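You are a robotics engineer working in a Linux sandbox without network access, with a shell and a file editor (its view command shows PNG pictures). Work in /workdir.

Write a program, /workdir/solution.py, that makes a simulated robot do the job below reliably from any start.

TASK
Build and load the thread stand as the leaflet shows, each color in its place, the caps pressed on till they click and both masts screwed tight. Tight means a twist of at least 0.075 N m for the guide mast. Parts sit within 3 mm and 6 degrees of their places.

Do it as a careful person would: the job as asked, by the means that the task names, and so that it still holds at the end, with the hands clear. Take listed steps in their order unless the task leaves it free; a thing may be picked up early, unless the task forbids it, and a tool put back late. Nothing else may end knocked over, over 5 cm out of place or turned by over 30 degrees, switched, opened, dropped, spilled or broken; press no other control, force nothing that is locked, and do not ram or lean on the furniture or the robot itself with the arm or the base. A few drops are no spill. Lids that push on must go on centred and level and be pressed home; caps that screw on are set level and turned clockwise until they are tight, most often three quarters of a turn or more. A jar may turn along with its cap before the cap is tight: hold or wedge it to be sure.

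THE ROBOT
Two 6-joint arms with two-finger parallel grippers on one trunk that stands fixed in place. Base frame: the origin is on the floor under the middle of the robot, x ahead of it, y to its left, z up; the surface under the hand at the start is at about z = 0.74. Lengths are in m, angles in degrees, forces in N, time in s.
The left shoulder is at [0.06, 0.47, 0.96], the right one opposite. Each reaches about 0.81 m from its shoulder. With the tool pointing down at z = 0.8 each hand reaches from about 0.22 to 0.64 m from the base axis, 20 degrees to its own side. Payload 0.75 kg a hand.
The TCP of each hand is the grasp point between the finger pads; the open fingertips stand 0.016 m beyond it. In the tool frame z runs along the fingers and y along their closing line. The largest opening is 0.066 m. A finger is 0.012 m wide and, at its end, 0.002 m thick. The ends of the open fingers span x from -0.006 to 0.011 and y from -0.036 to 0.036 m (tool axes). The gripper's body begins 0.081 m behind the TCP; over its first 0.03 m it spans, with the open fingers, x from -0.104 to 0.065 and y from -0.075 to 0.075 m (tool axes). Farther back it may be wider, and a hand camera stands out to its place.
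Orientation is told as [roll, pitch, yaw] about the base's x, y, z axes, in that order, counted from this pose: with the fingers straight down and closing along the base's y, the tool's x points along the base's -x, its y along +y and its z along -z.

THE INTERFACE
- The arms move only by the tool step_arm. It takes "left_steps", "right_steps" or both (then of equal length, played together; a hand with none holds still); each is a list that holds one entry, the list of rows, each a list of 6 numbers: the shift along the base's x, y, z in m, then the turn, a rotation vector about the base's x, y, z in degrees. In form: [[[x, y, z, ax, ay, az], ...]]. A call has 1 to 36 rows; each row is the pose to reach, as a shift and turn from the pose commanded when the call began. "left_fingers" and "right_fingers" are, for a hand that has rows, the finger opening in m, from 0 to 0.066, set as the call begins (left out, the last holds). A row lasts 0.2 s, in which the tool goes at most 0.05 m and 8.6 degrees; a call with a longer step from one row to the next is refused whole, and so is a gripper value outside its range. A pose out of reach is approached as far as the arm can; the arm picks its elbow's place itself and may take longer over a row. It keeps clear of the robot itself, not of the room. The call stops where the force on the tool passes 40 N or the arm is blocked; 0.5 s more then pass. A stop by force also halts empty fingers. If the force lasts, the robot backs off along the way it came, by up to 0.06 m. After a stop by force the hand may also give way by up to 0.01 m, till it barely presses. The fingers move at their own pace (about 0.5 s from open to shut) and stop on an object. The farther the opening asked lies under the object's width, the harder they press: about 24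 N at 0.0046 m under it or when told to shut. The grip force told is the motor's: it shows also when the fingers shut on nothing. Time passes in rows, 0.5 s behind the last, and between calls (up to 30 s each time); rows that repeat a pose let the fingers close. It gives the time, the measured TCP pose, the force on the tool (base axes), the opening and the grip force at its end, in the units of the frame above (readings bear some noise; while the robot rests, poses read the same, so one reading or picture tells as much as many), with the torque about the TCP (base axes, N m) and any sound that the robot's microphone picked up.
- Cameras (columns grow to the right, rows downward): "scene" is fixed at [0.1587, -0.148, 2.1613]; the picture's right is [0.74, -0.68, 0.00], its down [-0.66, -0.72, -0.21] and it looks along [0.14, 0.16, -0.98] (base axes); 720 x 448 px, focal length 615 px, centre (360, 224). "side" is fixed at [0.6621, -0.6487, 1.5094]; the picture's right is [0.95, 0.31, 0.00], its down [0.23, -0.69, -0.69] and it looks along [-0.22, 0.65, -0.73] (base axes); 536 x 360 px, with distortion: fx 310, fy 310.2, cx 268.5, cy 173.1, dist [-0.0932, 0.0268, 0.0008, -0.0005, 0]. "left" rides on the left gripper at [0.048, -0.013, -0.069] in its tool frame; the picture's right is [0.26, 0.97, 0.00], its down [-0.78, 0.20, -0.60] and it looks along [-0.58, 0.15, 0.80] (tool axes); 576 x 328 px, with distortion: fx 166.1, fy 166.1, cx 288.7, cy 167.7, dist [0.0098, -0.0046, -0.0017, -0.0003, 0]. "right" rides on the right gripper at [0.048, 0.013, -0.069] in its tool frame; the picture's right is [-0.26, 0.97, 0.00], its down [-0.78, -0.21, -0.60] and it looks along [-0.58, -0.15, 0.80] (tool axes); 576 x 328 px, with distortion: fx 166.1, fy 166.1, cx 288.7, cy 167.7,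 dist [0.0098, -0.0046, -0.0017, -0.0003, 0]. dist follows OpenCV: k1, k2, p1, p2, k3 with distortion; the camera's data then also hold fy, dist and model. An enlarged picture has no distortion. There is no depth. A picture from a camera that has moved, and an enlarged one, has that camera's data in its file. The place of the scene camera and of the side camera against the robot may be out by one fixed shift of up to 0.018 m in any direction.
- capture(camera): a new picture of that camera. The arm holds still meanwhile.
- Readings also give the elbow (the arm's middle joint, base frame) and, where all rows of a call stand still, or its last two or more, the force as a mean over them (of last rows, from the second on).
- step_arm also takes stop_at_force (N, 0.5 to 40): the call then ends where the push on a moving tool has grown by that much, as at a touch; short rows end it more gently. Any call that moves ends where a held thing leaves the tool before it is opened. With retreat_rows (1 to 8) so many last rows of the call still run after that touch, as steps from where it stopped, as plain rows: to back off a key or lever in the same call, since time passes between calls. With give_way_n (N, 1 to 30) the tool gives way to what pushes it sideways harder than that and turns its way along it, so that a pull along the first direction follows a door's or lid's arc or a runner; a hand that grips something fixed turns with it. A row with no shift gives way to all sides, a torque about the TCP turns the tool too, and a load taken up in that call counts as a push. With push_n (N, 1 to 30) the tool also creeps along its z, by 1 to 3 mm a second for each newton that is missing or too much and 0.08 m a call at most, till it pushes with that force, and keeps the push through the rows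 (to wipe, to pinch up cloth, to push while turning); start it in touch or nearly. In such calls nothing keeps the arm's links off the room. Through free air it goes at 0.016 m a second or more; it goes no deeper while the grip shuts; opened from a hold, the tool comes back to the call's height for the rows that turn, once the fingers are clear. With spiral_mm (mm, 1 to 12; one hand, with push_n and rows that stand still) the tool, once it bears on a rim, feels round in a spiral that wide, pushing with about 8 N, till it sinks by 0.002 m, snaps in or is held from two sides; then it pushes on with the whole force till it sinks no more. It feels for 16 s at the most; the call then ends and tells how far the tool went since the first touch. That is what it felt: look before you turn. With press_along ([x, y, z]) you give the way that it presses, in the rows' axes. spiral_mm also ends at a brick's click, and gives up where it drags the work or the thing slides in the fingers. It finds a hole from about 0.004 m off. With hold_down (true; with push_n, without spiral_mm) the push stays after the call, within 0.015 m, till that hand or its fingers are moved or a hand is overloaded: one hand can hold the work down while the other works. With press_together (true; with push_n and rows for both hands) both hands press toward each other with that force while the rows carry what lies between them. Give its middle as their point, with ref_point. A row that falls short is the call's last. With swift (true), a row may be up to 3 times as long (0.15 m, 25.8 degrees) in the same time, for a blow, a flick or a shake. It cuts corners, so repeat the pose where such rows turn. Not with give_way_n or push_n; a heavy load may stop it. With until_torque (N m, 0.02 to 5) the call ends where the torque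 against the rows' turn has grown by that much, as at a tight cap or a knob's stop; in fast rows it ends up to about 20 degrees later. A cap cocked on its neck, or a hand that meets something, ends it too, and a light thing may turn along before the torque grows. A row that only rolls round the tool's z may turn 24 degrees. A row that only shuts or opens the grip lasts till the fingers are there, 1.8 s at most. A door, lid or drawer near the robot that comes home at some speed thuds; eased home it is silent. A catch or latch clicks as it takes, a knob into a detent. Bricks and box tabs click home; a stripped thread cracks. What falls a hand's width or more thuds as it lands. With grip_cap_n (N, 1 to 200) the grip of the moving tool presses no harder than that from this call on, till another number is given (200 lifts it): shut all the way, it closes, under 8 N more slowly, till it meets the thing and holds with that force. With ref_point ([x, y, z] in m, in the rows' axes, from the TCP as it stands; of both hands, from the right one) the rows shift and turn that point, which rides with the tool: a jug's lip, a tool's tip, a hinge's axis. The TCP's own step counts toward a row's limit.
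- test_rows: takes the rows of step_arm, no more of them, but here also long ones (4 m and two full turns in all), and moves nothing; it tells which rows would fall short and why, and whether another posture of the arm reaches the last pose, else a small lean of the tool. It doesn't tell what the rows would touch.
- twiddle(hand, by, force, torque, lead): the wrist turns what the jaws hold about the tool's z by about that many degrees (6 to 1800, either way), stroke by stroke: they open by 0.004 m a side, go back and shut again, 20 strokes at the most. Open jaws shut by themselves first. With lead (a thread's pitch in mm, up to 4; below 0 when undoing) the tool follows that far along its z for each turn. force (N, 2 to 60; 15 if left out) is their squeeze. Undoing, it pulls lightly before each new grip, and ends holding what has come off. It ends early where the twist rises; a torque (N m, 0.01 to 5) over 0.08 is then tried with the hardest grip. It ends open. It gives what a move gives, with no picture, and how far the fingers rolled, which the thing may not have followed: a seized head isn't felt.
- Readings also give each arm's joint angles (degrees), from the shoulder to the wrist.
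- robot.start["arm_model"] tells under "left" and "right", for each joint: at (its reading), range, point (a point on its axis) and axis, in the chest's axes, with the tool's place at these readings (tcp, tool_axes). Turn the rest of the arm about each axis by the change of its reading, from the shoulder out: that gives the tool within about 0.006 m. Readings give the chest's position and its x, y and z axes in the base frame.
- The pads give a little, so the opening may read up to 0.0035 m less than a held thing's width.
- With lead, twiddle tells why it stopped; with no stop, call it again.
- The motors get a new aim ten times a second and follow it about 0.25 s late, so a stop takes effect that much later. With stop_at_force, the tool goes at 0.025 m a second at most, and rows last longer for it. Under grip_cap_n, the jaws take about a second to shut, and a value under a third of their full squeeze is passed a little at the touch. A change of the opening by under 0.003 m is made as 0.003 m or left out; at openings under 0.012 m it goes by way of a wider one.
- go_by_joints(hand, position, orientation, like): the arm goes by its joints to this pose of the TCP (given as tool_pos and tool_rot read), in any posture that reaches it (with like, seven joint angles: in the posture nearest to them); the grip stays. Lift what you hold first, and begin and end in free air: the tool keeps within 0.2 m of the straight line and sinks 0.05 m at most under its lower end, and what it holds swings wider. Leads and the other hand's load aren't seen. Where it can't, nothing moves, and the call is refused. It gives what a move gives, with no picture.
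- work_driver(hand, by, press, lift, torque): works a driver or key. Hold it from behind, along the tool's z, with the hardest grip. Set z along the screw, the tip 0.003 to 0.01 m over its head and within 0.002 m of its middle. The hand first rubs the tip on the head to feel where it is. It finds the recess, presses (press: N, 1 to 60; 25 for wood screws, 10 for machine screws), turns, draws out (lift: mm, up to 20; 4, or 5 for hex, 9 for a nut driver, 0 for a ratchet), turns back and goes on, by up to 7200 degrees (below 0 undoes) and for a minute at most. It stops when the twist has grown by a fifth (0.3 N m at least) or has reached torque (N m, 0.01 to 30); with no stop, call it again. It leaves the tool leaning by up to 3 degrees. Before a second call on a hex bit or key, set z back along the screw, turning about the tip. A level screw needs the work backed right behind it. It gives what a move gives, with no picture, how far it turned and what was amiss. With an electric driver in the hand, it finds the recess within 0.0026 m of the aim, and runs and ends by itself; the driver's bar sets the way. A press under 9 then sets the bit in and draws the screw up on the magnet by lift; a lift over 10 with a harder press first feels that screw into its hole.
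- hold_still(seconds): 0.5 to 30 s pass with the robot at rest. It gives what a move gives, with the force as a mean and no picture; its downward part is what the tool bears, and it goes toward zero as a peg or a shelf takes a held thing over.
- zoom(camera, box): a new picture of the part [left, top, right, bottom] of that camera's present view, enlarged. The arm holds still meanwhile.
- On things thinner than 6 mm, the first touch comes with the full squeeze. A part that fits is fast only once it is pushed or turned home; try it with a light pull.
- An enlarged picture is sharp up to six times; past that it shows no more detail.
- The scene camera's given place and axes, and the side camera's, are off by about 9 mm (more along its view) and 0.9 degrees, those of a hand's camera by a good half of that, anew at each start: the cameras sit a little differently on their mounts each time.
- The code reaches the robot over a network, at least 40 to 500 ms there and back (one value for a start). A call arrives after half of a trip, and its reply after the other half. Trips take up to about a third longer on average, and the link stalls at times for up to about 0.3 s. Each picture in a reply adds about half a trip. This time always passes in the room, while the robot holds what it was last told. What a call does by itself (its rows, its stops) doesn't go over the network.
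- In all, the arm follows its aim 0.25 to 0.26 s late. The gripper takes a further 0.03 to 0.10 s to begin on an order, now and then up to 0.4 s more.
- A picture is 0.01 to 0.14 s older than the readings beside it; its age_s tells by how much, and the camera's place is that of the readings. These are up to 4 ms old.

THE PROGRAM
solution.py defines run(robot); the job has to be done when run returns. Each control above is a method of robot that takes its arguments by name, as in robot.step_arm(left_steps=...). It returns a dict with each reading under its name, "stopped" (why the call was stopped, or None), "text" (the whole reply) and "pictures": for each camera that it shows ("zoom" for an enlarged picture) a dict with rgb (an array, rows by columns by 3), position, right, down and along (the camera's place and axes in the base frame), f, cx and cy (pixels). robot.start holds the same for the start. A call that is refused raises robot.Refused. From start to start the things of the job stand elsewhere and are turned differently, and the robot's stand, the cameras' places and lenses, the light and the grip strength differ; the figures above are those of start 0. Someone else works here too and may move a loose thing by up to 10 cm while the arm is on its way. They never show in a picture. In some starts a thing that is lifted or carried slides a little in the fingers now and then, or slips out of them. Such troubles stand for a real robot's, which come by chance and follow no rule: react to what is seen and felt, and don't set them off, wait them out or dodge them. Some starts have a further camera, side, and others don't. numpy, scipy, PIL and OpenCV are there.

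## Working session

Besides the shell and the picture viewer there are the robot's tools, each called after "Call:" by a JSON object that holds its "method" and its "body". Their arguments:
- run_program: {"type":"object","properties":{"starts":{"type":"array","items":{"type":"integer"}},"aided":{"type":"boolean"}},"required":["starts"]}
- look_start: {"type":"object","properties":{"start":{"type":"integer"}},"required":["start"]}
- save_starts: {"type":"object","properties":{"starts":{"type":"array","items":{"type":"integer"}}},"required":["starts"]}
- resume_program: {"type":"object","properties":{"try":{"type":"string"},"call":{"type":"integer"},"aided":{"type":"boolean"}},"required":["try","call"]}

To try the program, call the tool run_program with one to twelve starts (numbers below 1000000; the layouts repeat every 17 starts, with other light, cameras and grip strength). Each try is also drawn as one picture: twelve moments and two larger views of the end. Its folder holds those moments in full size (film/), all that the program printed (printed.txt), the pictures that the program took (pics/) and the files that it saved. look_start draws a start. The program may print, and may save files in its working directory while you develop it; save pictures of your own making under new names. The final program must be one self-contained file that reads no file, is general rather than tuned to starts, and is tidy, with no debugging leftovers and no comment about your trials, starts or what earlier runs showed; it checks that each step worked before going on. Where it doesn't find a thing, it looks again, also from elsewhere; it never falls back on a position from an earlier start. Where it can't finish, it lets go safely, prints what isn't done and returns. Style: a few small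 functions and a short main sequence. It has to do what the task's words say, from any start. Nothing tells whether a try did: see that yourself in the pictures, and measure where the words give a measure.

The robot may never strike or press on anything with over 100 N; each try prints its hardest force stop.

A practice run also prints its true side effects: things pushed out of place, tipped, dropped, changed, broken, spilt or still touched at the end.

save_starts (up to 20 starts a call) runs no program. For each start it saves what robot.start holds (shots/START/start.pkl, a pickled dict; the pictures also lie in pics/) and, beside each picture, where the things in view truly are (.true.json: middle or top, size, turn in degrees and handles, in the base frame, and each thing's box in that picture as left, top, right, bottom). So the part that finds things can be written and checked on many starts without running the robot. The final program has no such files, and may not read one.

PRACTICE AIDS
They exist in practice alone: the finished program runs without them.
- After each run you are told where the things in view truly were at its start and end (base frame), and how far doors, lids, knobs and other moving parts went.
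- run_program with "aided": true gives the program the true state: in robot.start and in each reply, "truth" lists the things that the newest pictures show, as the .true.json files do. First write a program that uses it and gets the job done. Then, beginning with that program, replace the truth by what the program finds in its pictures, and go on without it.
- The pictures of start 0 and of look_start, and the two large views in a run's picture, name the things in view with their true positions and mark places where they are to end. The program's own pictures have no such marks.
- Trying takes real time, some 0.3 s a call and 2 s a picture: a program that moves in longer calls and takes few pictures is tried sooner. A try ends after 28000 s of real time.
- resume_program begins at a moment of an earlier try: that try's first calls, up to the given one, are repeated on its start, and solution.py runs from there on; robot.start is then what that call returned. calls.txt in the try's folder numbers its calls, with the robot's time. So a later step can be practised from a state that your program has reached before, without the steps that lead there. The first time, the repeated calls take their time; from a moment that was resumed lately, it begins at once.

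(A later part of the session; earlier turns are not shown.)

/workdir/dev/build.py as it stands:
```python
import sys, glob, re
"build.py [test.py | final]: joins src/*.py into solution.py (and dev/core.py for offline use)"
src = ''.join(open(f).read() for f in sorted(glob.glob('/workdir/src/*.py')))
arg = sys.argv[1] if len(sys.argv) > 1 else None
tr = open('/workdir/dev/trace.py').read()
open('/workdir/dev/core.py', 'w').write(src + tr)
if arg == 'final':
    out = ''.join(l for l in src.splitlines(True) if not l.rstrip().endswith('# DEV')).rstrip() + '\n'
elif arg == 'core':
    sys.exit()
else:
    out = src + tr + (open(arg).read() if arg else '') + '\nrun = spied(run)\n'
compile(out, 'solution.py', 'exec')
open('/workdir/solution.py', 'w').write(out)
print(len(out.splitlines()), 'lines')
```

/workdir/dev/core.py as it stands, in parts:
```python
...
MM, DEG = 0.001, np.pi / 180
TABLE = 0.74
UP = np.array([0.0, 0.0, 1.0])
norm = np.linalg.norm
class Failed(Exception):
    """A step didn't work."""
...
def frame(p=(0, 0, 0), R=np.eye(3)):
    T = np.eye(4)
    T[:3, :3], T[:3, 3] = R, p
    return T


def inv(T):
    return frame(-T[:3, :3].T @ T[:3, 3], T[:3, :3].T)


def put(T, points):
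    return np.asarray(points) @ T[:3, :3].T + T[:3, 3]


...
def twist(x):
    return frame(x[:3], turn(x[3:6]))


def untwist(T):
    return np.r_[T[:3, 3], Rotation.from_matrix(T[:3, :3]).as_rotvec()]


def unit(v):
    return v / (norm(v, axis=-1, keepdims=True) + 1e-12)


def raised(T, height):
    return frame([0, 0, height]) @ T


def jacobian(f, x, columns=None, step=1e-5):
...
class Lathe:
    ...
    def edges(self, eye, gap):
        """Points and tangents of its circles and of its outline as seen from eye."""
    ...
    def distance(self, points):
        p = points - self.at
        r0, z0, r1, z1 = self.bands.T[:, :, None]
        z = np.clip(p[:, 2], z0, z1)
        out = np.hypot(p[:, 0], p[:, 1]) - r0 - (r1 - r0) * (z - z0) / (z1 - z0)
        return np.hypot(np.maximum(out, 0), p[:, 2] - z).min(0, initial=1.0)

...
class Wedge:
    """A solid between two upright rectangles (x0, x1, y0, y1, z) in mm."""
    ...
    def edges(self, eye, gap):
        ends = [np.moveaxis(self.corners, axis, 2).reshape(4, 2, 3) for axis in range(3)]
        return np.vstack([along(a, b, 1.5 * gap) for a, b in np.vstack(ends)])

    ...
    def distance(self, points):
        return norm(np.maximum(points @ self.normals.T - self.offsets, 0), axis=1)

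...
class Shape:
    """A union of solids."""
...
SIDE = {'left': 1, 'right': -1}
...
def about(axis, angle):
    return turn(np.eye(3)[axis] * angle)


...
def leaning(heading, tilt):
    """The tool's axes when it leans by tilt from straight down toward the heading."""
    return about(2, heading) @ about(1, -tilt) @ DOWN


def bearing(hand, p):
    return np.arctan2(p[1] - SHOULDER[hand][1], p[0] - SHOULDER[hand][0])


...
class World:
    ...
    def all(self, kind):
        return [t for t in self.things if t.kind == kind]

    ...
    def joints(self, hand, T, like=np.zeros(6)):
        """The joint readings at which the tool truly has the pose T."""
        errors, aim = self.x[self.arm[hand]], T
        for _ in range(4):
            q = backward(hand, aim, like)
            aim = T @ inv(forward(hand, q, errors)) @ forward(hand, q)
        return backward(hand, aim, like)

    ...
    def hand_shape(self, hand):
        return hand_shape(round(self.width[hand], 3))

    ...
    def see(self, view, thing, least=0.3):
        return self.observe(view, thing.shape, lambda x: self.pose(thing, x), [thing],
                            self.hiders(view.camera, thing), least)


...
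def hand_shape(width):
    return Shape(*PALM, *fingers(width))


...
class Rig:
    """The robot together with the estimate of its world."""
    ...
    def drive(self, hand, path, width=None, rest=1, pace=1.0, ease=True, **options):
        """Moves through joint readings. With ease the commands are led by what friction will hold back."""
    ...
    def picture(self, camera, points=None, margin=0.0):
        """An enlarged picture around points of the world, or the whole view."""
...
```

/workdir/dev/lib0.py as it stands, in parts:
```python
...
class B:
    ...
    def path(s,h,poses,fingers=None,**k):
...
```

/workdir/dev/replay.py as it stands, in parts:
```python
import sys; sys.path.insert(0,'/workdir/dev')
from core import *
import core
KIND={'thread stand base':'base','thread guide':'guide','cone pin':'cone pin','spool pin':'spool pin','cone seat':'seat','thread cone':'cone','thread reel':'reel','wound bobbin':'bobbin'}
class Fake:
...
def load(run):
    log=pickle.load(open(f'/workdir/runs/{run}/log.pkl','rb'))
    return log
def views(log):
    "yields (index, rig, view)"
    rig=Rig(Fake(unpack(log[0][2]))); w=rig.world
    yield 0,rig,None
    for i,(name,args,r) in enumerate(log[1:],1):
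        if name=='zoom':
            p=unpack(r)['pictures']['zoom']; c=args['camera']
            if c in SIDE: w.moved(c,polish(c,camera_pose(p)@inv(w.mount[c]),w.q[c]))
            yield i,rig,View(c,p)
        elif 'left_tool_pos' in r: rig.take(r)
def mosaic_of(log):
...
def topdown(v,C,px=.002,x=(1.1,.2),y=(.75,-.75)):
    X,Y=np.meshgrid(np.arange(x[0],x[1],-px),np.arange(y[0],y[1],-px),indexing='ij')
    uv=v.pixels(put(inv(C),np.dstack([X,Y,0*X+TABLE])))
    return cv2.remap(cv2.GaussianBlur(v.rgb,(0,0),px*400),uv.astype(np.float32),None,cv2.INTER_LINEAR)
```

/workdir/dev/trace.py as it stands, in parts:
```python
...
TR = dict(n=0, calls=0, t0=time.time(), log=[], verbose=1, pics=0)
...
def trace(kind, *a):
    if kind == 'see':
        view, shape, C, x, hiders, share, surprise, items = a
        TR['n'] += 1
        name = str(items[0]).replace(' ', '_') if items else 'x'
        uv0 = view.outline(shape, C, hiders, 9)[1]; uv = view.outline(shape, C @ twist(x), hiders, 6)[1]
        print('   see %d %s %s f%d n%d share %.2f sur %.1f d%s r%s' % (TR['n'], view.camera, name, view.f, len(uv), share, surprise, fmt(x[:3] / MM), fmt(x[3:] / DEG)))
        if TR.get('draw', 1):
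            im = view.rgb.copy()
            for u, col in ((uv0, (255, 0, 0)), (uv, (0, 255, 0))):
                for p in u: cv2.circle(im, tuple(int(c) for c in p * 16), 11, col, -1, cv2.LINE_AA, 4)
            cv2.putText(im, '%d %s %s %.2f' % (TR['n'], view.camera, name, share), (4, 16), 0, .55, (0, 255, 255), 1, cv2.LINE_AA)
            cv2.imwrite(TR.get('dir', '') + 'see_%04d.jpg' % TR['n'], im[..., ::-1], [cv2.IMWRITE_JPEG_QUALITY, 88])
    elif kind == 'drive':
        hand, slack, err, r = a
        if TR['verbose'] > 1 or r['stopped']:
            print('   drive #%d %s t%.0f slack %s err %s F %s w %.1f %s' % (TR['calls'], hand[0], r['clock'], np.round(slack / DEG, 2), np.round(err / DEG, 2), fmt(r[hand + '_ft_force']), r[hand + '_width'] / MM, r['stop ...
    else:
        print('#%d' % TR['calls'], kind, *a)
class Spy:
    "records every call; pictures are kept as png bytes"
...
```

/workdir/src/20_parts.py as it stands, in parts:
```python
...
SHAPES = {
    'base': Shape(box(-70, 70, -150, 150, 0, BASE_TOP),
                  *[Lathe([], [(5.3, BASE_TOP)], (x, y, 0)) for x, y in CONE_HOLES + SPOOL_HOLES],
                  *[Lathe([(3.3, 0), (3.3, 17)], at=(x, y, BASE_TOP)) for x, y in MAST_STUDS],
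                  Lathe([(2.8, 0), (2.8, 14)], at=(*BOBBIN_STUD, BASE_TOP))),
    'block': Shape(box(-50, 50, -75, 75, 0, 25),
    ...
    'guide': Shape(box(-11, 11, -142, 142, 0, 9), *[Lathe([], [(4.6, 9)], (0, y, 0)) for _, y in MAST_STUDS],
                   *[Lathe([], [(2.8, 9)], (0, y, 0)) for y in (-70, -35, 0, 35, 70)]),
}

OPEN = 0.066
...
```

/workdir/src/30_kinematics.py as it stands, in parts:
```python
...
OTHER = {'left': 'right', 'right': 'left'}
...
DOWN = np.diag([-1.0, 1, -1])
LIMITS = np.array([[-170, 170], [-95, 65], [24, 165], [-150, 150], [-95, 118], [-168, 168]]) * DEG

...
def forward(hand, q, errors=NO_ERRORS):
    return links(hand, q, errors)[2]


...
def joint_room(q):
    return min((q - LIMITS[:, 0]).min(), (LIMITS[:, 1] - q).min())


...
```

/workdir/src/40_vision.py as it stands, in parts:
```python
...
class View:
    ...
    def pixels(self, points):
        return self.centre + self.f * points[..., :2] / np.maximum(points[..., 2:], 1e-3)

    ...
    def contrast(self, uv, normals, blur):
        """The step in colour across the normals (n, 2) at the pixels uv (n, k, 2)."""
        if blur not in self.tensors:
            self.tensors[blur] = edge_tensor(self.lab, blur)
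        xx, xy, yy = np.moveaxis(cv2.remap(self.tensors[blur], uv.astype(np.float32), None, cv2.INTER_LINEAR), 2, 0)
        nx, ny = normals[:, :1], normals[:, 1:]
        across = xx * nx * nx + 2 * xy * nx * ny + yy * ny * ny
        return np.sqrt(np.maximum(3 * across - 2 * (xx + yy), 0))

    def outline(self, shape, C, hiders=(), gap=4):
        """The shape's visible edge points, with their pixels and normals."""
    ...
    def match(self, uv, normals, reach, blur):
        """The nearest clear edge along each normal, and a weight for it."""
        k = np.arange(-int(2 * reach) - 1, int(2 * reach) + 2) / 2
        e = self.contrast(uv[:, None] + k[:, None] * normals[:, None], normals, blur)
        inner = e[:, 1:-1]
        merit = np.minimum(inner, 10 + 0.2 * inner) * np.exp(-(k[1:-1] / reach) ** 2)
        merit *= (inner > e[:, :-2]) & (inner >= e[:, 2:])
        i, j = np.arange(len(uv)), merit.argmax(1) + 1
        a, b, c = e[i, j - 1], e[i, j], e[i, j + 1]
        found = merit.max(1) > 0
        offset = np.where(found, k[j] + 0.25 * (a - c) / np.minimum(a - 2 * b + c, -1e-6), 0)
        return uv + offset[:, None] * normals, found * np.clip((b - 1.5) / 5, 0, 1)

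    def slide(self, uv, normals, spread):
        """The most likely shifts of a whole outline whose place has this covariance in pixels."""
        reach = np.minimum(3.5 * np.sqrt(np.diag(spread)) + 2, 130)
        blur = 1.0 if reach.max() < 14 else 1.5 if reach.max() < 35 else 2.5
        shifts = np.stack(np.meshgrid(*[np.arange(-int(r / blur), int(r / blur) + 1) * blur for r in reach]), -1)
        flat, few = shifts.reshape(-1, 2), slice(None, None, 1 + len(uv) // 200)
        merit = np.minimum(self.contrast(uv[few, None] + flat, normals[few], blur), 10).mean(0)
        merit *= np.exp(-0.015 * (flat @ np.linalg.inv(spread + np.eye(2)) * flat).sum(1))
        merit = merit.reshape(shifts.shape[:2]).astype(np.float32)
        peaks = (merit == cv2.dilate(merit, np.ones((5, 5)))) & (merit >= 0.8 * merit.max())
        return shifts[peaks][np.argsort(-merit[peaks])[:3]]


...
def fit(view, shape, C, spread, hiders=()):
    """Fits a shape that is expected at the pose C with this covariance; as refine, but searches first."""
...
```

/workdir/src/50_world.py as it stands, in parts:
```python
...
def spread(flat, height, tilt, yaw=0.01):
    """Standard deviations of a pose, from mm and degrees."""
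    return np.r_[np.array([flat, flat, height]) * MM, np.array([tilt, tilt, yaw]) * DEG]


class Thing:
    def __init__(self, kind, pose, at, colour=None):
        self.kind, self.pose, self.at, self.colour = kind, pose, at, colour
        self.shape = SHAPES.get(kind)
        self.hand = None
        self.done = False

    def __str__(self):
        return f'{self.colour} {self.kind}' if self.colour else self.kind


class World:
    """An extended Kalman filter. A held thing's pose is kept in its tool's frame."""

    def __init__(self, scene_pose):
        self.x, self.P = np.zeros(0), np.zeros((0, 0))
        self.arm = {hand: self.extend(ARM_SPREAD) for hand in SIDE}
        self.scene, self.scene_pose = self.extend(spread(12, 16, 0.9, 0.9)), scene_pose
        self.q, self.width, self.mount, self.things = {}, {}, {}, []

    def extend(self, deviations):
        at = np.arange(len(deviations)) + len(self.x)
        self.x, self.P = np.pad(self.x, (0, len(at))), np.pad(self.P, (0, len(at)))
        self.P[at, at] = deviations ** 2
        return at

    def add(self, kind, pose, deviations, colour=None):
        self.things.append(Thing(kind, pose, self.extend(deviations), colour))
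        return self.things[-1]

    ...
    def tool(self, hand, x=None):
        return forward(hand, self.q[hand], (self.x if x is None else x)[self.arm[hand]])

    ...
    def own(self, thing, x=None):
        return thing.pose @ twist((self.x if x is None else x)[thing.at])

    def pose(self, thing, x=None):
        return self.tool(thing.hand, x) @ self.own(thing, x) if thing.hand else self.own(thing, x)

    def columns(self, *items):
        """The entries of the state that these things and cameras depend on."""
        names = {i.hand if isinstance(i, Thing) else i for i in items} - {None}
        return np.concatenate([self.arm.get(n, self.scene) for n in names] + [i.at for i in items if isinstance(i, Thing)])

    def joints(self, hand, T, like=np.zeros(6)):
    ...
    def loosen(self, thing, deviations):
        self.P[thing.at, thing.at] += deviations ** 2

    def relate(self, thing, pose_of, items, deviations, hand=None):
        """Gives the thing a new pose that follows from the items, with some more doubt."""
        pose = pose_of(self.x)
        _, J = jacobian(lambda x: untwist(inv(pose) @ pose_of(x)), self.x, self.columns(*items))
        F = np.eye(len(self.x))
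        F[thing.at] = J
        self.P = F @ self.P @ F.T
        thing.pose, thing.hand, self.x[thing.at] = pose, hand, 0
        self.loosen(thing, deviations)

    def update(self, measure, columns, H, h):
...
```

View /workdir/pics/m.png

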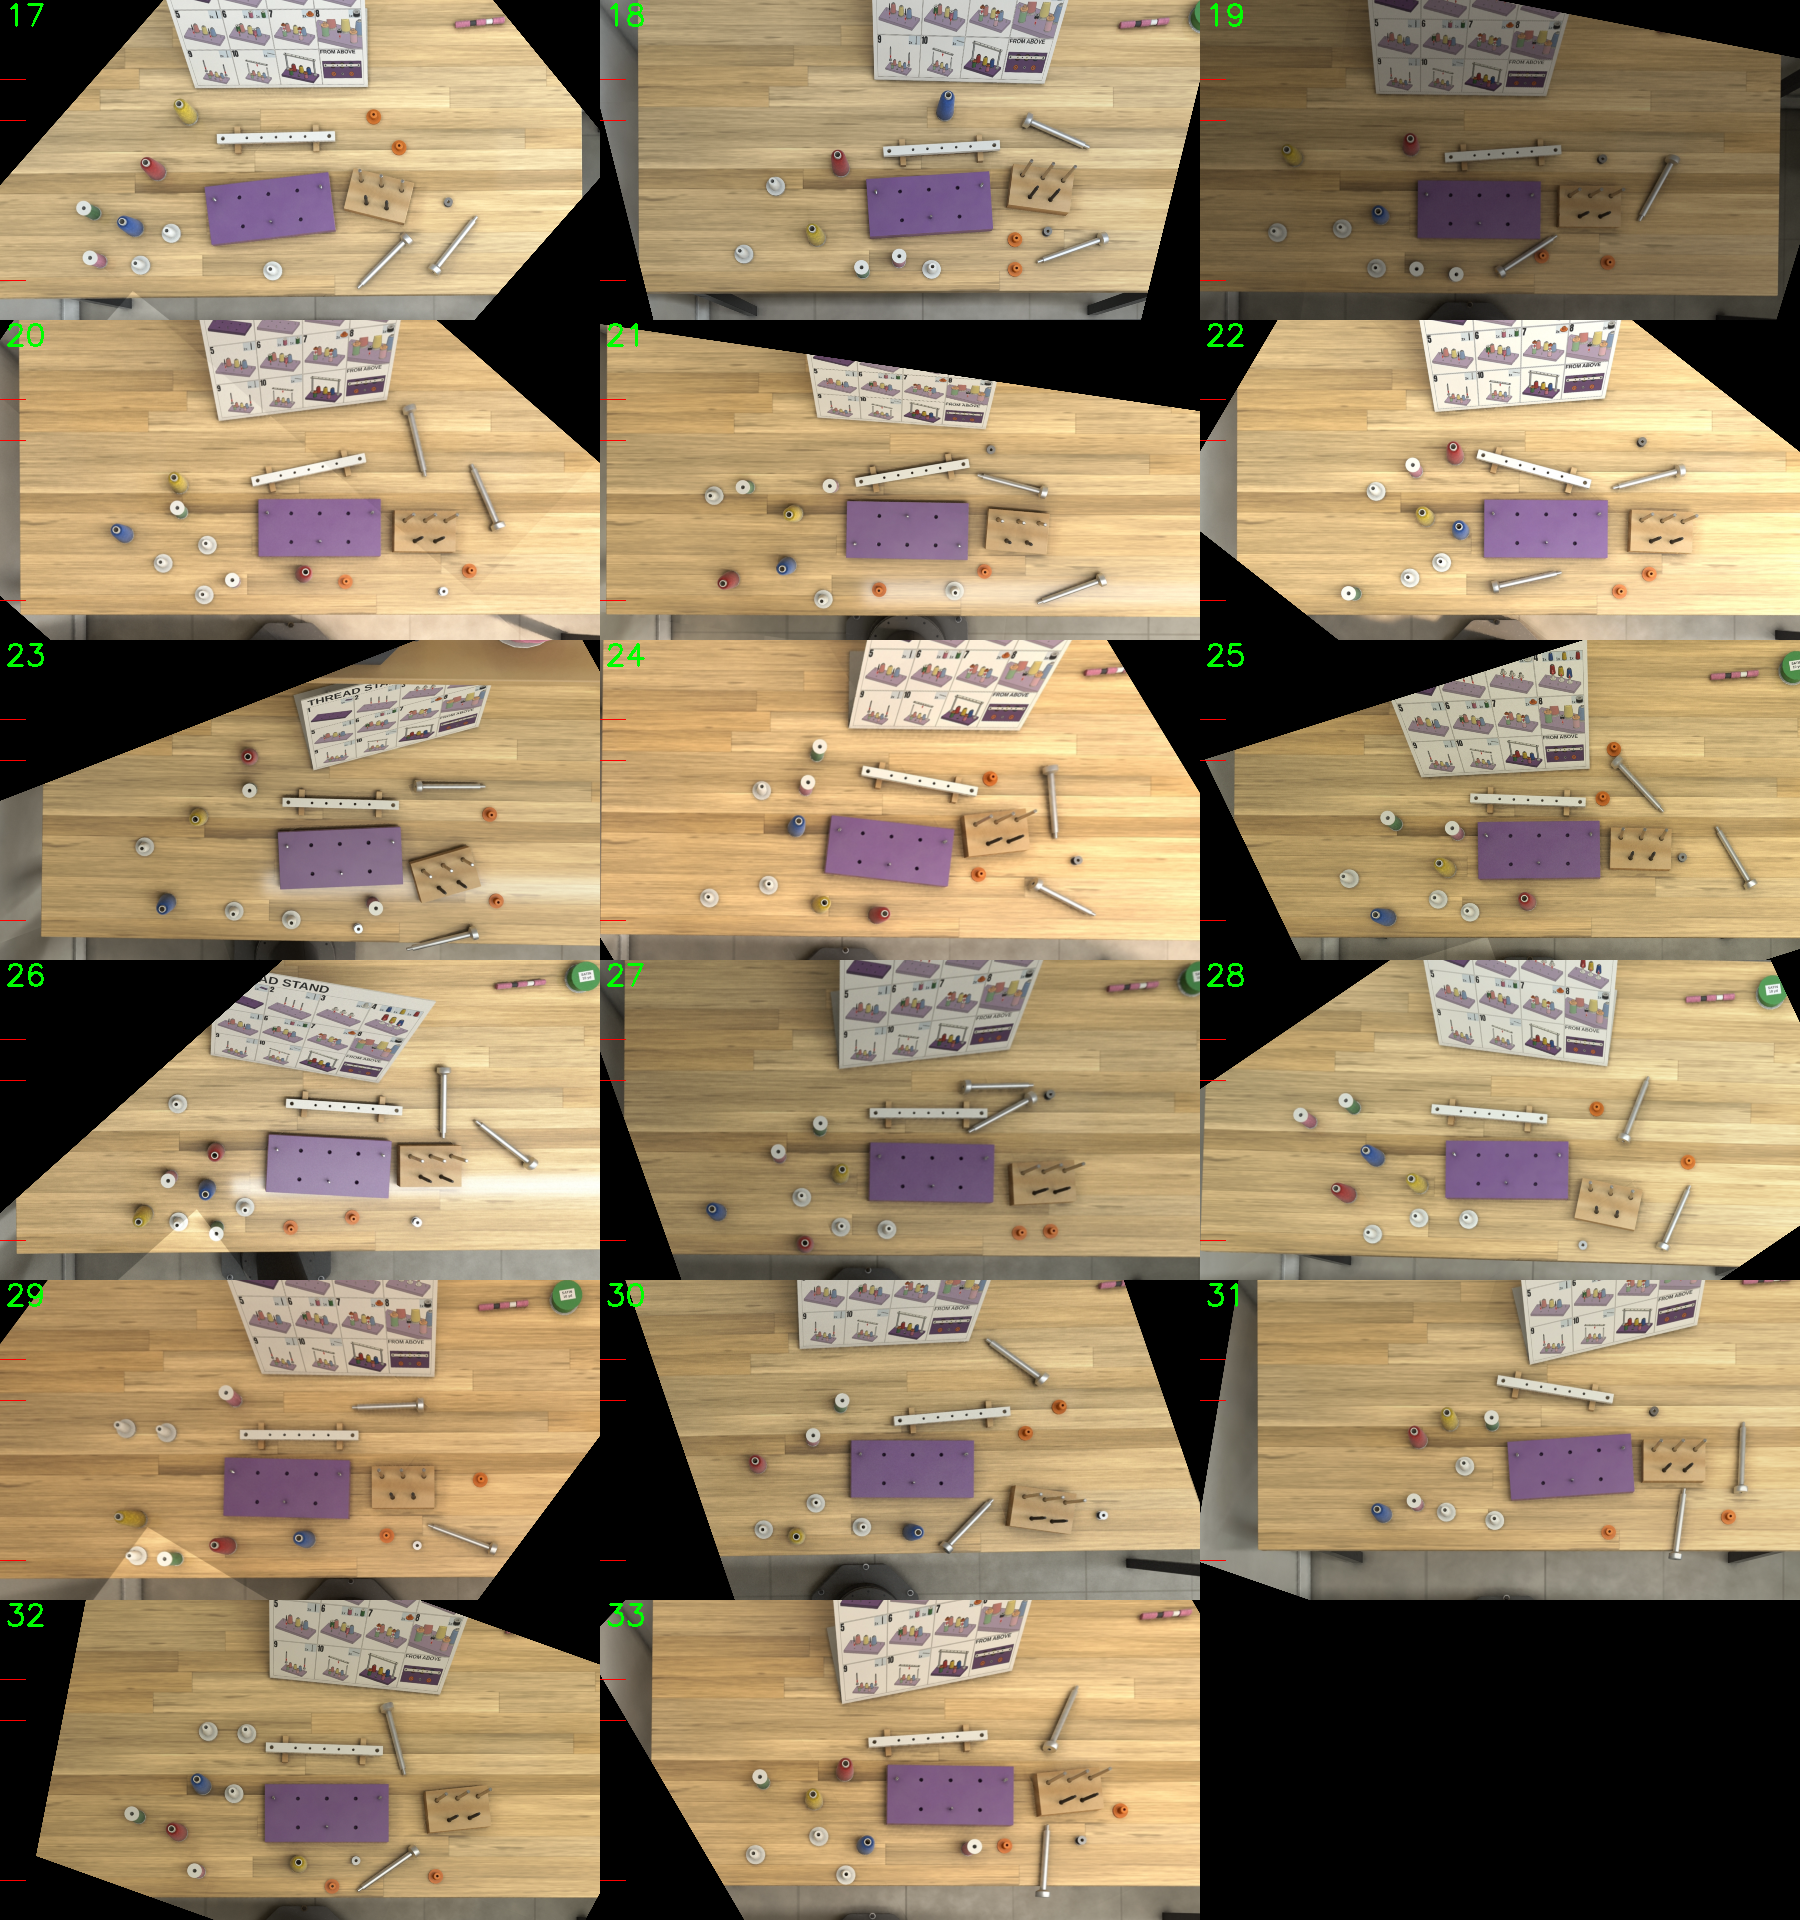

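```bash
cd /workdir; python3 - <<'E'
import re
p='src/50_world.py'; s=open(p).read()
s=s.replace('''class Thing:
    def __init__(self, kind, pose, at, colour=None):
        self.kind, self.pose, self.at, self.colour = kind, pose, at, colour
        self.shape = SHAPES.get(kind)
        self.hand = None
        self.done = False
''','''class Thing:
    """Its pose is kept in the frame of its carrier: a hand's name, another thing, or None for the room."""

    def __init__(self, kind, pose, at, carrier):
        self.kind, self.shape, self.pose, self.at, self.carrier = kind, SHAPES[kind], pose, at, carrier
        self.colour, self.done = None, False
''')
s=s.replace('''"""An extended Kalman filter. A held thing's pose is kept in its tool's frame."""''','''"""An extended Kalman filter."""''')
s=s.replace('''    def add(self, kind, pose, deviations, colour=None):
        self.things.append(Thing(kind, pose, self.extend(deviations), colour))''','''    def add(self, kind, pose, deviations, carrier=None):
        self.things.append(Thing(kind, pose, self.extend(deviations), carrier))''')
s=s.replace('''    def pose(self, thing, x=None):
        return self.tool(thing.hand, x) @ self.own(thing, x) if thing.hand else self.own(thing, x)

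    def columns(self, *items):
        """The entries of the state that these things and cameras depend on."""
        names = {i.hand if isinstance(i, Thing) else i for i in items} - {None}
        return np.concatenate([self.arm.get(n, self.scene) for n in names] + [i.at for i in items if isinstance(i, Thing)])
''','''    def pose(self, item, x=None):
        if isinstance(item, Thing):
            return self.pose(item.carrier, x) @ self.own(item, x)
        return self.tool(item, x) if item else np.eye(4)

    def columns(self, *items):
        """The entries of the state that these things and cameras depend on."""
        return set().union(*[{*i.at, *self.columns(i.carrier)} if isinstance(i, Thing) else self.arm.get(i, self.scene)
                             for i in items if i])
''')
s=s.replace('''    def relate(self, thing, pose_of, items, deviations, hand=None):
        """Gives the thing a new pose that follows from the items, with some more doubt."""
        pose = pose_of(self.x)
        _, J = jacobian(lambda x: untwist(inv(pose) @ pose_of(x)), self.x, self.columns(*items))
        F = np.eye(len(self.x))
        F[thing.at] = J
        self.P = F @ self.P @ F.T
        thing.pose, thing.hand, self.x[thing.at] = pose, hand, 0
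        self.loosen(thing, deviations)
''','''    def reset(self, thing, pose, deviations, carrier=None):
        """Forgets where the thing was and starts from this pose."""
        thing.pose, thing.carrier = pose, carrier
        self.x[thing.at] = self.P[thing.at] = self.P[:, thing.at] = 0
        self.loosen(thing, deviations)

    def hand_over(self, thing, carrier, deviations):
        """Gives the thing, where it is, to another carrier, with some more doubt."""
        pose_of = lambda x: inv(self.pose(carrier, x)) @ self.pose(thing, x)
        pose, F = pose_of(self.x), np.eye(len(self.x))
        F[thing.at] = jacobian(lambda x: untwist(inv(pose) @ pose_of(x)), self.x, self.columns(thing, carrier))[1]
        self.P = F @ self.P @ F.T
        thing.pose, thing.carrier, self.x[thing.at] = pose, carrier, 0
        self.loosen(thing, deviations)
''')
open(p,'w').write(s)
p='src/40_vision.py'; s=open(p).read()
s=s.replace('''"""The step in colour across the normals (n, 2) at the pixels uv (n, k, 2)."""''','''"""The step in colour across the normals at the pixels uv (n, k, 2)."""''')
s=s.replace("nx, ny = normals[:, :1], normals[:, 1:]","nx, ny = np.moveaxis(normals, 2, 0)")
s=s.replace("k[:, None] * normals[:, None], normals, blur)","k[:, None] * normals[:, None], normals[:, None], blur)")
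s=s.replace("normals[few], blur), 10)","normals[few, None], blur), 10)")
open(p,'w').write(s)
p='src/20_parts.py'; s=open(p).read()
s=s.replace("""for y in (-70, -35, 0, 35, 70)]),
""","""for y in (-70, -35, 0, 35, 70)]),
    'leaflet': Shape(Wedge((0, 8, -215, 215, 0), (150, 158, -215, 215, 265))),
""")
open(p,'w').write(s)
E
cat > src/55_survey.py <<'E'

# ---------------------------------------------------------------- finding things from above

CELL = 2 * MM
GRID = np.stack(np.meshgrid(np.arange(0.14, 1.1, CELL), np.arange(-0.8, 0.8, CELL), [0.0], indexing='ij'), -1)[:, :, 0]


class Scan:
    """Slides outlines over the table, as one view shows it."""

    def __init__(self, view, camera):
        self.view, self.back = view, inv(camera)
        self.layer = lru_cache(150)(self.layer)

    def layer(self, height, way):
        """The contrast of level edges that run this way, at this height over each cell."""
        uv = self.view.pixels(put(self.back, GRID + height * UP).astype(np.float32))
        tangent = unit(self.back[:2, :3] @ [np.cos(way), np.sin(way), 0])
        return np.minimum(self.view.contrast(uv, np.float32([[[-tangent[1], tangent[0]]]]), 2), 8)

    def candidates(self, shape, rests, count):
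        """The best few places for the shape, which lies in one of the poses rests."""
        best, which = np.zeros(GRID.shape[:2], np.float32), np.zeros(GRID.shape[:2], int)
        for i, rest in enumerate(rests):
            points, tangents = shape.edges(put(inv(rest), 9 * UP), max(3 * MM, shape.radius / 12))
            merit = np.zeros_like(best)
            for p, t in zip(put(rest, points), tangents @ rest[:3, :3].T):
                way = round(np.arctan2(t[1], t[0]) / np.pi * 12) % 12 * np.pi / 12
                (dx, dy), (nx, ny) = np.round(p[:2] / CELL).astype(int), best.shape
                merit[max(-dx, 0):nx - max(dx, 0), max(-dy, 0):ny - max(dy, 0)] += \
                    self.layer(round(p[2] / 0.005) * 0.005, way)[max(dx, 0):nx + min(dx, 0), max(dy, 0):ny + min(dy, 0)]
            which[merit / len(points) > best] = i
            best = np.maximum(best, merit / len(points))
        peaks = np.argwhere((best == cv2.dilate(best, np.ones((9, 9)))) & (best > 2))
        peaks = peaks[np.argsort(-best[tuple(peaks.T)])[:count]]
        return [(frame(GRID[i, j]) @ rests[which[i, j]], best[i, j]) for i, j in peaks]
E
python3 dev/build.py core; cat > /tmp/t4.py <<'E'
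import sys,glob; sys.path.insert(0,'/workdir/dev')
from replay import *
def yaws(step,lo=0,hi=360,T=np.eye(4)): return [frame(TABLE*UP,about(2,a*DEG))@T for a in np.arange(lo,hi,step)]
LIE=frame([0,0,16*MM],about(1,93.5*DEG))@frame([0,0,-14*MM]); LIE=frame([-.075,0,0])@LIE
R={'base':yaws(1.5),'leaflet':yaws(1.5,-30,30),'guide':[raised(T,.012) for T in yaws(1.5,0,180)],'block':yaws(3),'mast':yaws(2.5,T=LIE)}
for k in ('cone','seat','reel','cap','bobbin'): R[k]=yaws(400)
N={'base':1,'leaflet':1,'guide':1,'block':1,'mast':2,'cone':3,'seat':3,'reel':2,'cap':2,'bobbin':1}
ims=[]
for run in sorted(glob.glob('runs/01[12]_*'))[int(sys.argv[1]):int(sys.argv[2])]:
    v,C=mosaic_of(load(run[5:])); sc=Scan(v,C); im=v.rgb.copy(); print(run)
    for k in R:
        t0=time.time(); c=sc.candidates(SHAPES[k],R[k],N[k]+3)
        out=[]
        for T,m in c:
            sh=SHAPES[k]; x,H,share=fit(v,sh,inv(C)@T,np.diag(spread(1.5,4,.7,1)**2) if k!='mast' else np.diag(spread(2,2,1,.1)**2))
            out.append((share,m,T@twist(x)))
        print('  ',k,'%.1fs'%(time.time()-t0),' '.join('%.1f/%.2f'%(m,s) for s,m,T in out))
        for s,m,T in sorted(out,key=lambda o:-o[0])[:N[k]]:
            for p in v.outline(SHAPES[k],inv(C)@T,(),5)[1]: cv2.circle(im,tuple(int(c) for c in p),2,(0,255,0),-1)
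            cv2.putText(im,k,tuple(int(c) for c in v.pixels(put(inv(C),T[:3,3]))+20),0,1.2,(255,0,0),3)
    v.rgb=im; ims.append(topdown(v,C,.0016,(1.0,.2)))
cv2.imwrite('pics/m.png',np.vstack([np.hstack(ims[i:i+2]) for i in range(0,len(ims),2)])[...,::-1])
E
python3 /tmp/t4.py 2 6
```

```text
runs/011_start19
   base 9.4s 6.8/0.62 3.7/0.29 3.6/0.32 3.5/0.22
   leaflet 2.2s 3.5/0.43 3.5/0.38 3.4/0.18 3.3/0.20
   guide 3.7s 7.0/0.79 5.3/0.56 5.1/0.55 4.3/0.50
   block 3.1s 5.6/0.72 4.1/0.45 4.0/0.44 3.8/0.34
   mast 3.9s 5.4/0.68 5.0/0.45 4.9/0.55 4.7/0.30 4.4/0.32
   cone 1.1s 7.8/0.48 6.6/0.53 6.1/0.47 5.5/0.33 5.5/0.29 5.4/0.32
   seat 0.1s 7.8/0.35 7.2/0.86 7.1/0.83 6.9/0.79 5.8/0.32 5.1/0.30
   reel 0.4s 7.2/0.52 7.0/0.27 6.8/0.52 5.5/0.27 5.5/0.36
   cap 0.1s 7.5/0.56 7.5/0.51 7.1/0.31 6.7/0.37 6.6/0.27
   bobbin 0.1s 7.9/0.43 7.8/0.53 7.7/0.49 7.1/0.77
runs/011_start20
   base 9.9s 6.9/0.69 4.0/0.32 4.0/0.32 3.7/0.23
   leaflet 2.2s 5.0/0.56 4.2/0.23 4.2/0.28 4.1/0.40
   guide 3.6s 7.0/0.74 5.8/0.50 5.4/0.52 4.9/0.45
   block 3.1s 6.1/0.84 5.1/0.54 4.4/0.37 4.4/0.54
   mast 4.0s 5.9/0.78 5.9/0.80 5.6/0.25 5.3/0.33 5.1/0.35
   cone 1.3s 8.0/0.68 8.0/0.68 8.0/0.65 7.0/0.50 6.5/0.45 6.4/0.47
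   seat 0.1s 7.8/0.48 7.7/0.92 7.6/0.90 7.6/0.84 6.5/0.30 6.4/0.32
   reel 0.4s 8.0/0.40 7.1/0.42 7.0/0.60 6.5/0.57 6.2/0.24
   cap 0.1s 7.9/0.59 7.6/0.57 7.6/0.33 7.5/0.41 7.5/0.36
   bobbin 0.0s 8.0/0.44 8.0/0.48 8.0/0.47 7.9/0.87
runs/011_start21
   base 12.2s 7.0/0.82 4.1/0.46 4.1/0.45 4.0/0.19
   leaflet 2.4s 5.2/0.46 5.1/0.46 4.9/0.32 4.9/0.45
   guide 4.0s 7.3/0.99 5.6/0.77 5.5/0.78 5.1/0.66
   block 3.0s 5.9/0.78 4.5/0.55 4.5/0.55 4.4/0.47
   mast 4.0s 5.7/0.52 5.6/0.47 4.9/0.46 4.8/0.54 4.7/0.60
   cone 1.1s 7.7/0.62 7.6/0.44 6.7/0.55 5.9/0.43 5.8/0.42 5.7/0.42
   seat 0.1s 7.4/0.85 7.3/0.42 7.3/0.93 7.2/0.96 6.6/0.35 6.3/0.26
   reel 0.4s 7.0/0.38 6.8/0.58 6.7/0.37 6.7/0.31 6.6/0.61
   cap 0.1s 7.6/0.39 7.6/0.53 7.3/0.53 7.2/0.40 7.1/0.44
   bobbin 0.1s 8.0/0.82 8.0/0.38 8.0/0.38 7.8/0.51
runs/011_start22
   base 10.6s 6.7/0.66 4.1/0.39 4.0/0.48 4.0/0.32
   leaflet 2.9s 5.1/0.82 4.4/0.26 4.3/0.28 4.3/0.34
   guide 3.8s 7.0/0.87 5.5/0.66 5.5/0.67 4.9/0.59
   block 3.1s 5.8/0.82 4.4/0.50 4.3/0.54 4.3/0.33
   mast 4.1s 5.5/0.68 5.4/0.52 5.3/0.26 5.1/0.36 4.9/0.34
   cone 1.1s 7.9/0.52 7.3/0.59 6.9/0.54 6.5/0.45 6.2/0.35 4.9/0.22
   seat 0.1s 7.9/0.40 7.8/0.92 7.7/0.89 7.4/0.84 6.9/0.40 6.5/0.36
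   reel 0.5s 7.7/0.50 6.7/0.42 6.7/0.57 6.4/0.55 6.4/0.32
   cap 0.1s 7.7/0.61 7.7/0.31 7.7/0.49 7.4/0.35 7.4/0.55
   bobbin 0.1s 8.0/0.44 7.9/0.42 7.9/0.42 7.3/0.76
```

View /workdir/pics/m.png

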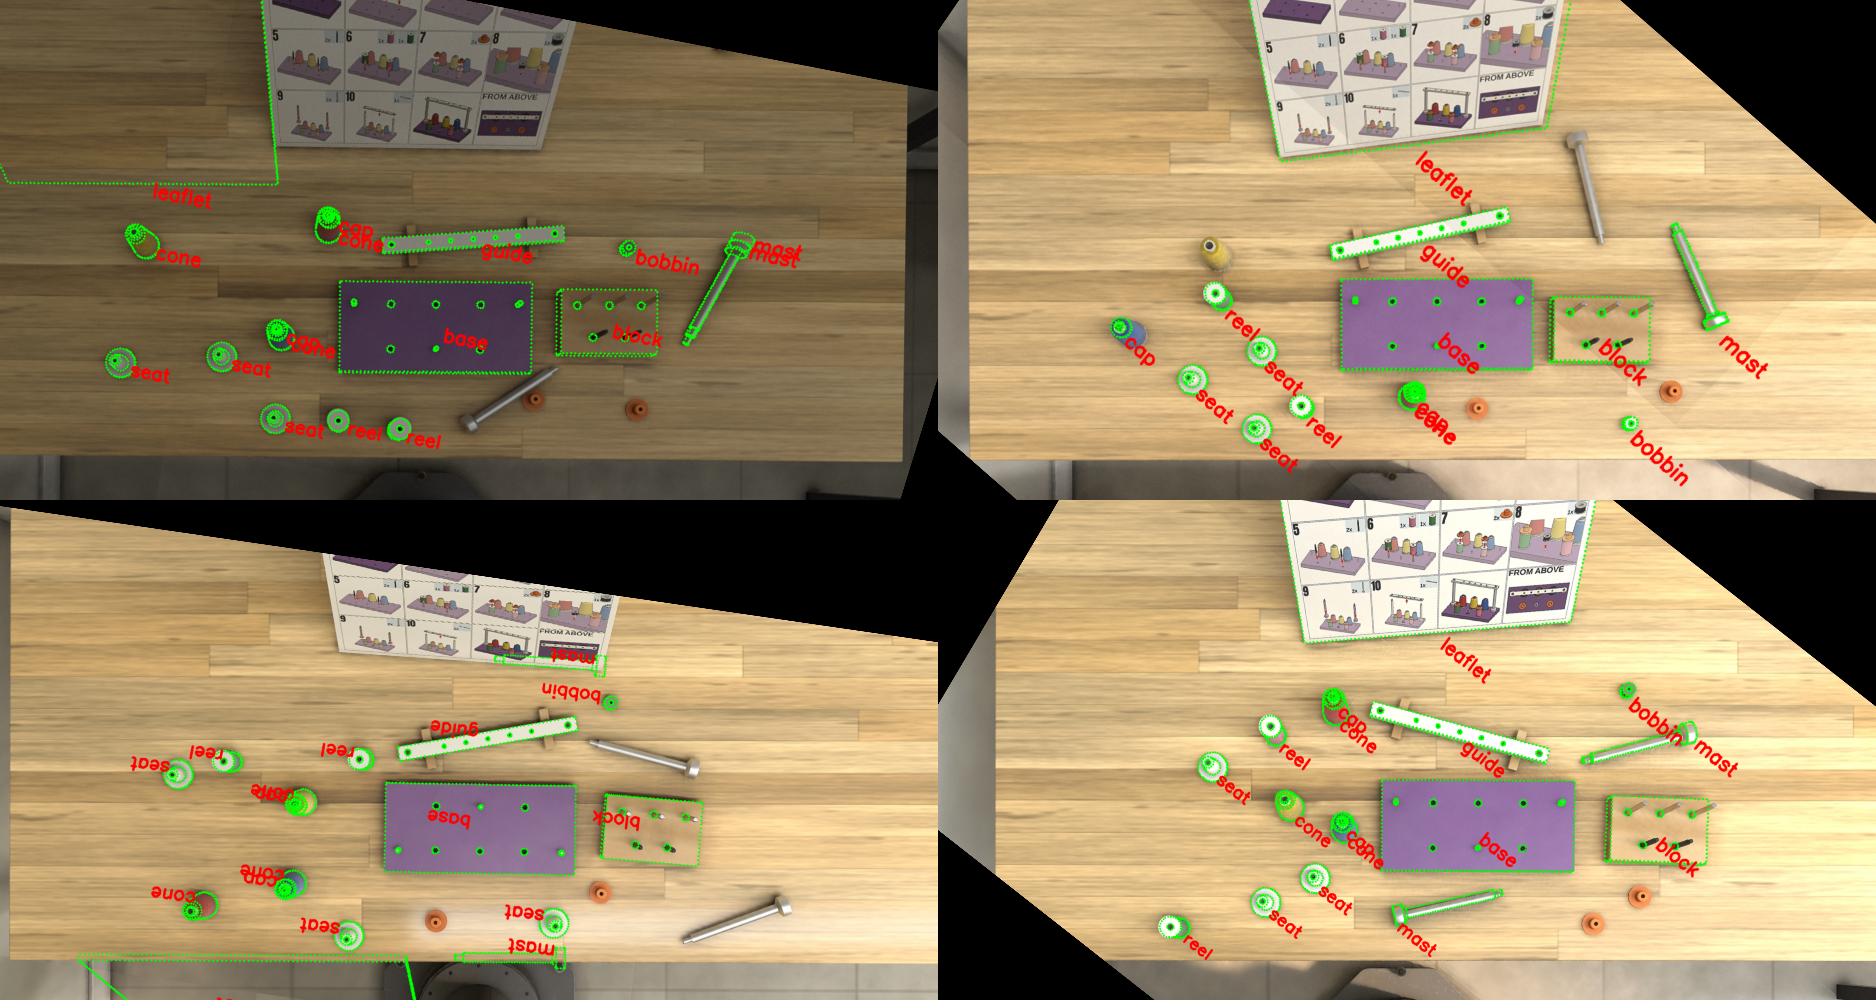

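```bash
cd /workdir; cat > src/65_motion.py <<'E'

# ---------------------------------------------------------------- moving without touching anything

def reachable(q):
    return joint_room(q) > 0


def obstacles(world, hand, skip=()):
    """Shapes and poses of all that the hand must keep clear of."""
    found = [(t.shape, world.pose(t)) for t in world.things if t.carrier != hand and t not in skip]
    return found + [(world.hand_shape(OTHER[hand]), world.tool(OTHER[hand]))]


def clearance(points, things):
    """How far the points stay from the table and the things, up to 5 cm."""
    least = min(0.05, points[:, 2].min() - TABLE)
    for shape, pose in things:
        near = ((points - put(pose, shape.middle)) ** 2).sum(1) < (shape.radius + max(least, 0)) ** 2
        if near.any():
            least = min(least, shape.distance(put(inv(pose), points[near])).min())
    return least


def line(world, hand, a, b, like, step=10 * MM):
    """Joint readings along the straight way between two tool poses."""
    way = untwist(inv(a) @ b)
    count = int(max(norm(way[:3]) / step, norm(way[3:]) / (3 * DEG))) + 1
    return [world.joints(hand, a @ twist(way * (i + 1) / count), like) for i in range(count)]


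def travel(rig, hand, goal, width=None):
    """Goes to the joint readings goal, over the top of whatever stands in the way."""
    world = rig.world
    errors, things = world.x[world.arm[hand]], obstacles(world, hand)
    body = np.vstack([world.hand_shape(hand).points] +
                     [put(world.own(t), t.shape.points) for t in world.things if t.carrier == hand])
    room = lambda q: clearance(put(forward(hand, q, errors), body), things)
    ends = [world.q[hand], goal]
    poses = [forward(hand, q, errors) for q in ends]
    routes = []
    for top in [0, *np.arange(min(T[2, 3] for T in poses) + 0.02, 1.25, 0.03)]:
        out, back = [[np.clip(v, *LIMITS.T) for v in line(world, hand, T, raised(T, max(top - T[2, 3], 0)), q, 0.02)]
                     for q, T in zip(ends, poses)]
        across = np.linspace(out[-1], back[-1], 2 + int(abs(out[-1] - back[-1]).max() / (3 * DEG)))
        least = min(room(q) for q in across)
        routes.append((least, out + back[::-1] + [goal]))
        if least > 0.035:
            break
    least, path = max(routes, key=lambda r: r[0])
    if least < 0.01:
        raise Failed(f'no free way for the {hand} hand')
    rig.drive(hand, path, width)


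def settle(rig, hand, T, within=0.4 * MM, tries=6):
    """Brings the tool from nearby to the pose T."""
    world = rig.world
    for _ in range(tries):
        off = untwist(inv(T) @ world.tool(hand))
        trace('settle', hand, T[:3, :3] @ off[:3] / MM, off[3:] / DEG)  # DEV
        if norm(off[:3]) < within and norm(off[3:]) < within / 0.03:
            break
        rig.drive(hand, [world.joints(hand, T, world.q[hand])])
E
python3 - <<'E'
p='/workdir/src/30_kinematics.py'; s=open(p).read()
s=s.replace("[24, 165]","[36, 165]")
open(p,'w').write(s)
p='/workdir/dev/trace.py'; s=open(p).read()
s=s.replace("name = str(items[0]).replace(' ', '_') if items else 'x'","name = getattr(items[0], 'kind', 'finger').replace(' ', '_') if items else 'finger'")
s=s.replace("""    else:
        print('#%d'""","""    elif kind == 'settle':
        if TR['verbose'] > 1: print('   settle', a[0][0], np.round(a[1], 2), np.round(a[2], 2))
    else:
        print('#%d'""")
open(p,'w').write(s)
E
python3 dev/build.py core; python3 - <<'E'
import sys; sys.path.insert(0,'/workdir/dev')
from replay import *
def yaws(step,lo=0,hi=360,T=np.eye(4)): return [frame(TABLE*UP,about(2,a*DEG))@T for a in np.arange(lo,hi,step)]
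LIE=frame([0,0,16*MM],about(1,93.5*DEG))@frame([0,0,-14*MM]); LIE=frame([-.075,0,0])@LIE
log=load('012_start28'); v,C=mosaic_of(log); sc=Scan(v,C)
for k,R,n in (('base',yaws(1.5,-10,10),1),('mast',yaws(2.5,T=LIE),4),('cap',yaws(400),9),('block',yaws(3,-30,30),1)):
    for T,m in sc.candidates(SHAPES[k],R,n): print(k,'%.1f'%m,np.round(T[:3,3],3).tolist(),np.round(np.degrees(np.arctan2(T[1,2],T[0,2]) if k=='mast' else np.arctan2(T[1,0],T[0,0]))))
print(len(hand_shape(.066).points))
E
```

```text
base 6.7 [0.472, -0.02, 0.74] -1.0
mast 5.7 [0.276, -0.398, 0.757] -22.0
mast 5.4 [0.542, -0.304, 0.757] -22.0
mast 5.0 [0.784, -0.279, 0.757] 85.0
mast 4.9 [1.002, -0.293, 0.757] -90.0
cap 7.3 [0.628, -0.24, 0.74] 0.0
cap 7.2 [0.496, -0.47, 0.74] 0.0
cap 7.0 [0.45, 0.218, 0.74] 0.0
cap 6.8 [0.426, 0.406, 0.74] 0.0
cap 6.7 [0.522, 0.332, 0.74] 0.0
cap 6.4 [0.36, 0.208, 0.74] 0.0
cap 6.2 [0.356, 0.084, 0.74] 0.0
cap 6.2 [0.318, 0.326, 0.74] 0.0
cap 6.1 [0.288, -0.204, 0.74] 0.0
block 6.0 [0.386, -0.27, 0.74] -12.0
2328
```

```bash
cd /workdir; cat > dev/t_close.py <<'E'
KIND={'thread stand base':'base','thread guide':'guide','cone pin':'cone pin','spool pin':'spool pin','cone seat':'seat','thread cone':'cone','thread reel':'reel','wound bobbin':'bobbin'}
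def run(robot):
    TR['verbose']=0; TR['draw']=0
    rig=Rig(robot); w=rig.world
    for t in robot.start['truth']:
        k=KIND[t['name']]
        w.add(k,frame([*t['centre'][:2],t['foot_top_z'][0]],about(2,(t['yaw']+90)*DEG if k in('base','guide') else 0)),spread(4,.3,.1 if 'pin' not in k else 1,1 if k in('base','guide') else .01))
    for p in ([.634,-.232],[.502,-.462]): w.add('cap',frame([*p,TABLE]),spread(6,.3,.1))
    w.add('block',frame([.40,-.264,TABLE],about(2,-10*DEG)),spread(5,.3,.1,1.5))
    for p in ([.282,-.39],[.548,-.296]): w.add('mast',frame([*p,.757],about(2,-22*DEG)@about(1,93.5*DEG)),np.r_[[1*MM,6*MM,6*MM],[1.5*DEG,.5*DEG,.01*DEG]])
    w.add('leaflet',frame([.745,-.04,TABLE],about(2,-2*DEG)),spread(8,.3,.1,2))
    def view(h,things,point,head,tilt,dists=(.03,.05,.07,.09,.12,.15,.2),pts=None,fine=0):
        for d in dists:
            R=leaning(bearing(h,point)+head*DEG,tilt*DEG); T=frame(point-R@[0,0,d],R); q=w.joints(h,T)
            if reachable(q) and clearance(put(T,w.hand_shape(h).points),obstacles(w,h))>.02: break
        else: return print('no view',things[0].kind,head,tilt)
        TR['verbose']=2*fine
        travel(rig,h,q)
        if fine: settle(rig,h,T,.2*MM)
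        TR['verbose']=0
        v=rig.picture(h,np.vstack([put(w.pose(t),t.shape.points) for t in things]) if pts is None else pts,.008)
        TR['log'].append(('note',{'things':[w.things.index(t) for t in things]},{'pictures':{}}))
        for t in things: w.see(v,t,.25)
    base=w.all('base')[0]; c=w.pose(base)[:3,3]
    for h,s in SIDE.items(): rig.drive(h,[np.array([-s*90,-35,130,0,85,0])*DEG])
    for h,s in SIDE.items():
        for head,tilt in ((0,25),(50,25),(-45,25),(10,50)): view(h,[base],c+[0,s*.05,0],s*head,tilt,(.13,.16,.2))
        todo={'left':[w.all('seat')[2],w.all('cone')[1],w.all('reel')[0]],'right':[w.all('bobbin')[0],w.all('cap')[1],w.all('mast')[0],w.all('block')[0],w.all('guide')[0]]}[h]
        for t in todo:
            p=put(w.pose(t),t.shape.middle)
            more=w.all('cone pin')+w.all('spool pin') if t.kind=='block' else []
            for head,tilt in ((0,0),(-60,5),(0,25),(40,35),(-35,50),(0,55)): view(h,[t]+more,p,head,tilt,fine=t.kind=='cone')
        if h=='right':
            m=w.all('mast')[0]
            for z in (.0,.16):
                p=put(w.pose(m),[0,0,z])
                for head,tilt in ((0,0),(-40,30),(50,10)): view(h,[m],p,head,tilt,pts=p+np.array([[0,0,.02],[0,0,-.02]]))
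            for t in (w.all('spool pin')[1],w.all('cone pin')[2]):
                for head,tilt in ((0,20),(-50,40)): view(h,[t],put(w.pose(t),[0,0,.06]),head,tilt)
        for xy in ([.035,s*.128],[-.035,0],[.035,s*.07]):
            p=put(w.pose(base),[*xy,.028])
            for head,tilt in ((0,25),(s*30,50)): view(h,[base],p,head,tilt,pts=p+np.array([[0,0,.012],[0,0,-.012]]))
        g=w.all('guide')[0]; p=put(w.pose(g),[0,s*.11,0])
        view(h,[g],p,0,40,pts=p+np.array([[0,.03,0],[0,-.03,0]]))
        travel(rig,h,np.array([-s*90,-35,130,0,85,0])*DEG)
    pickle.dump([(t.kind,w.pose(t)) for t in w.things],open('things.pkl','wb'))
E
python3 dev/build.py dev/t_close.py
```

```text
876 lines
```

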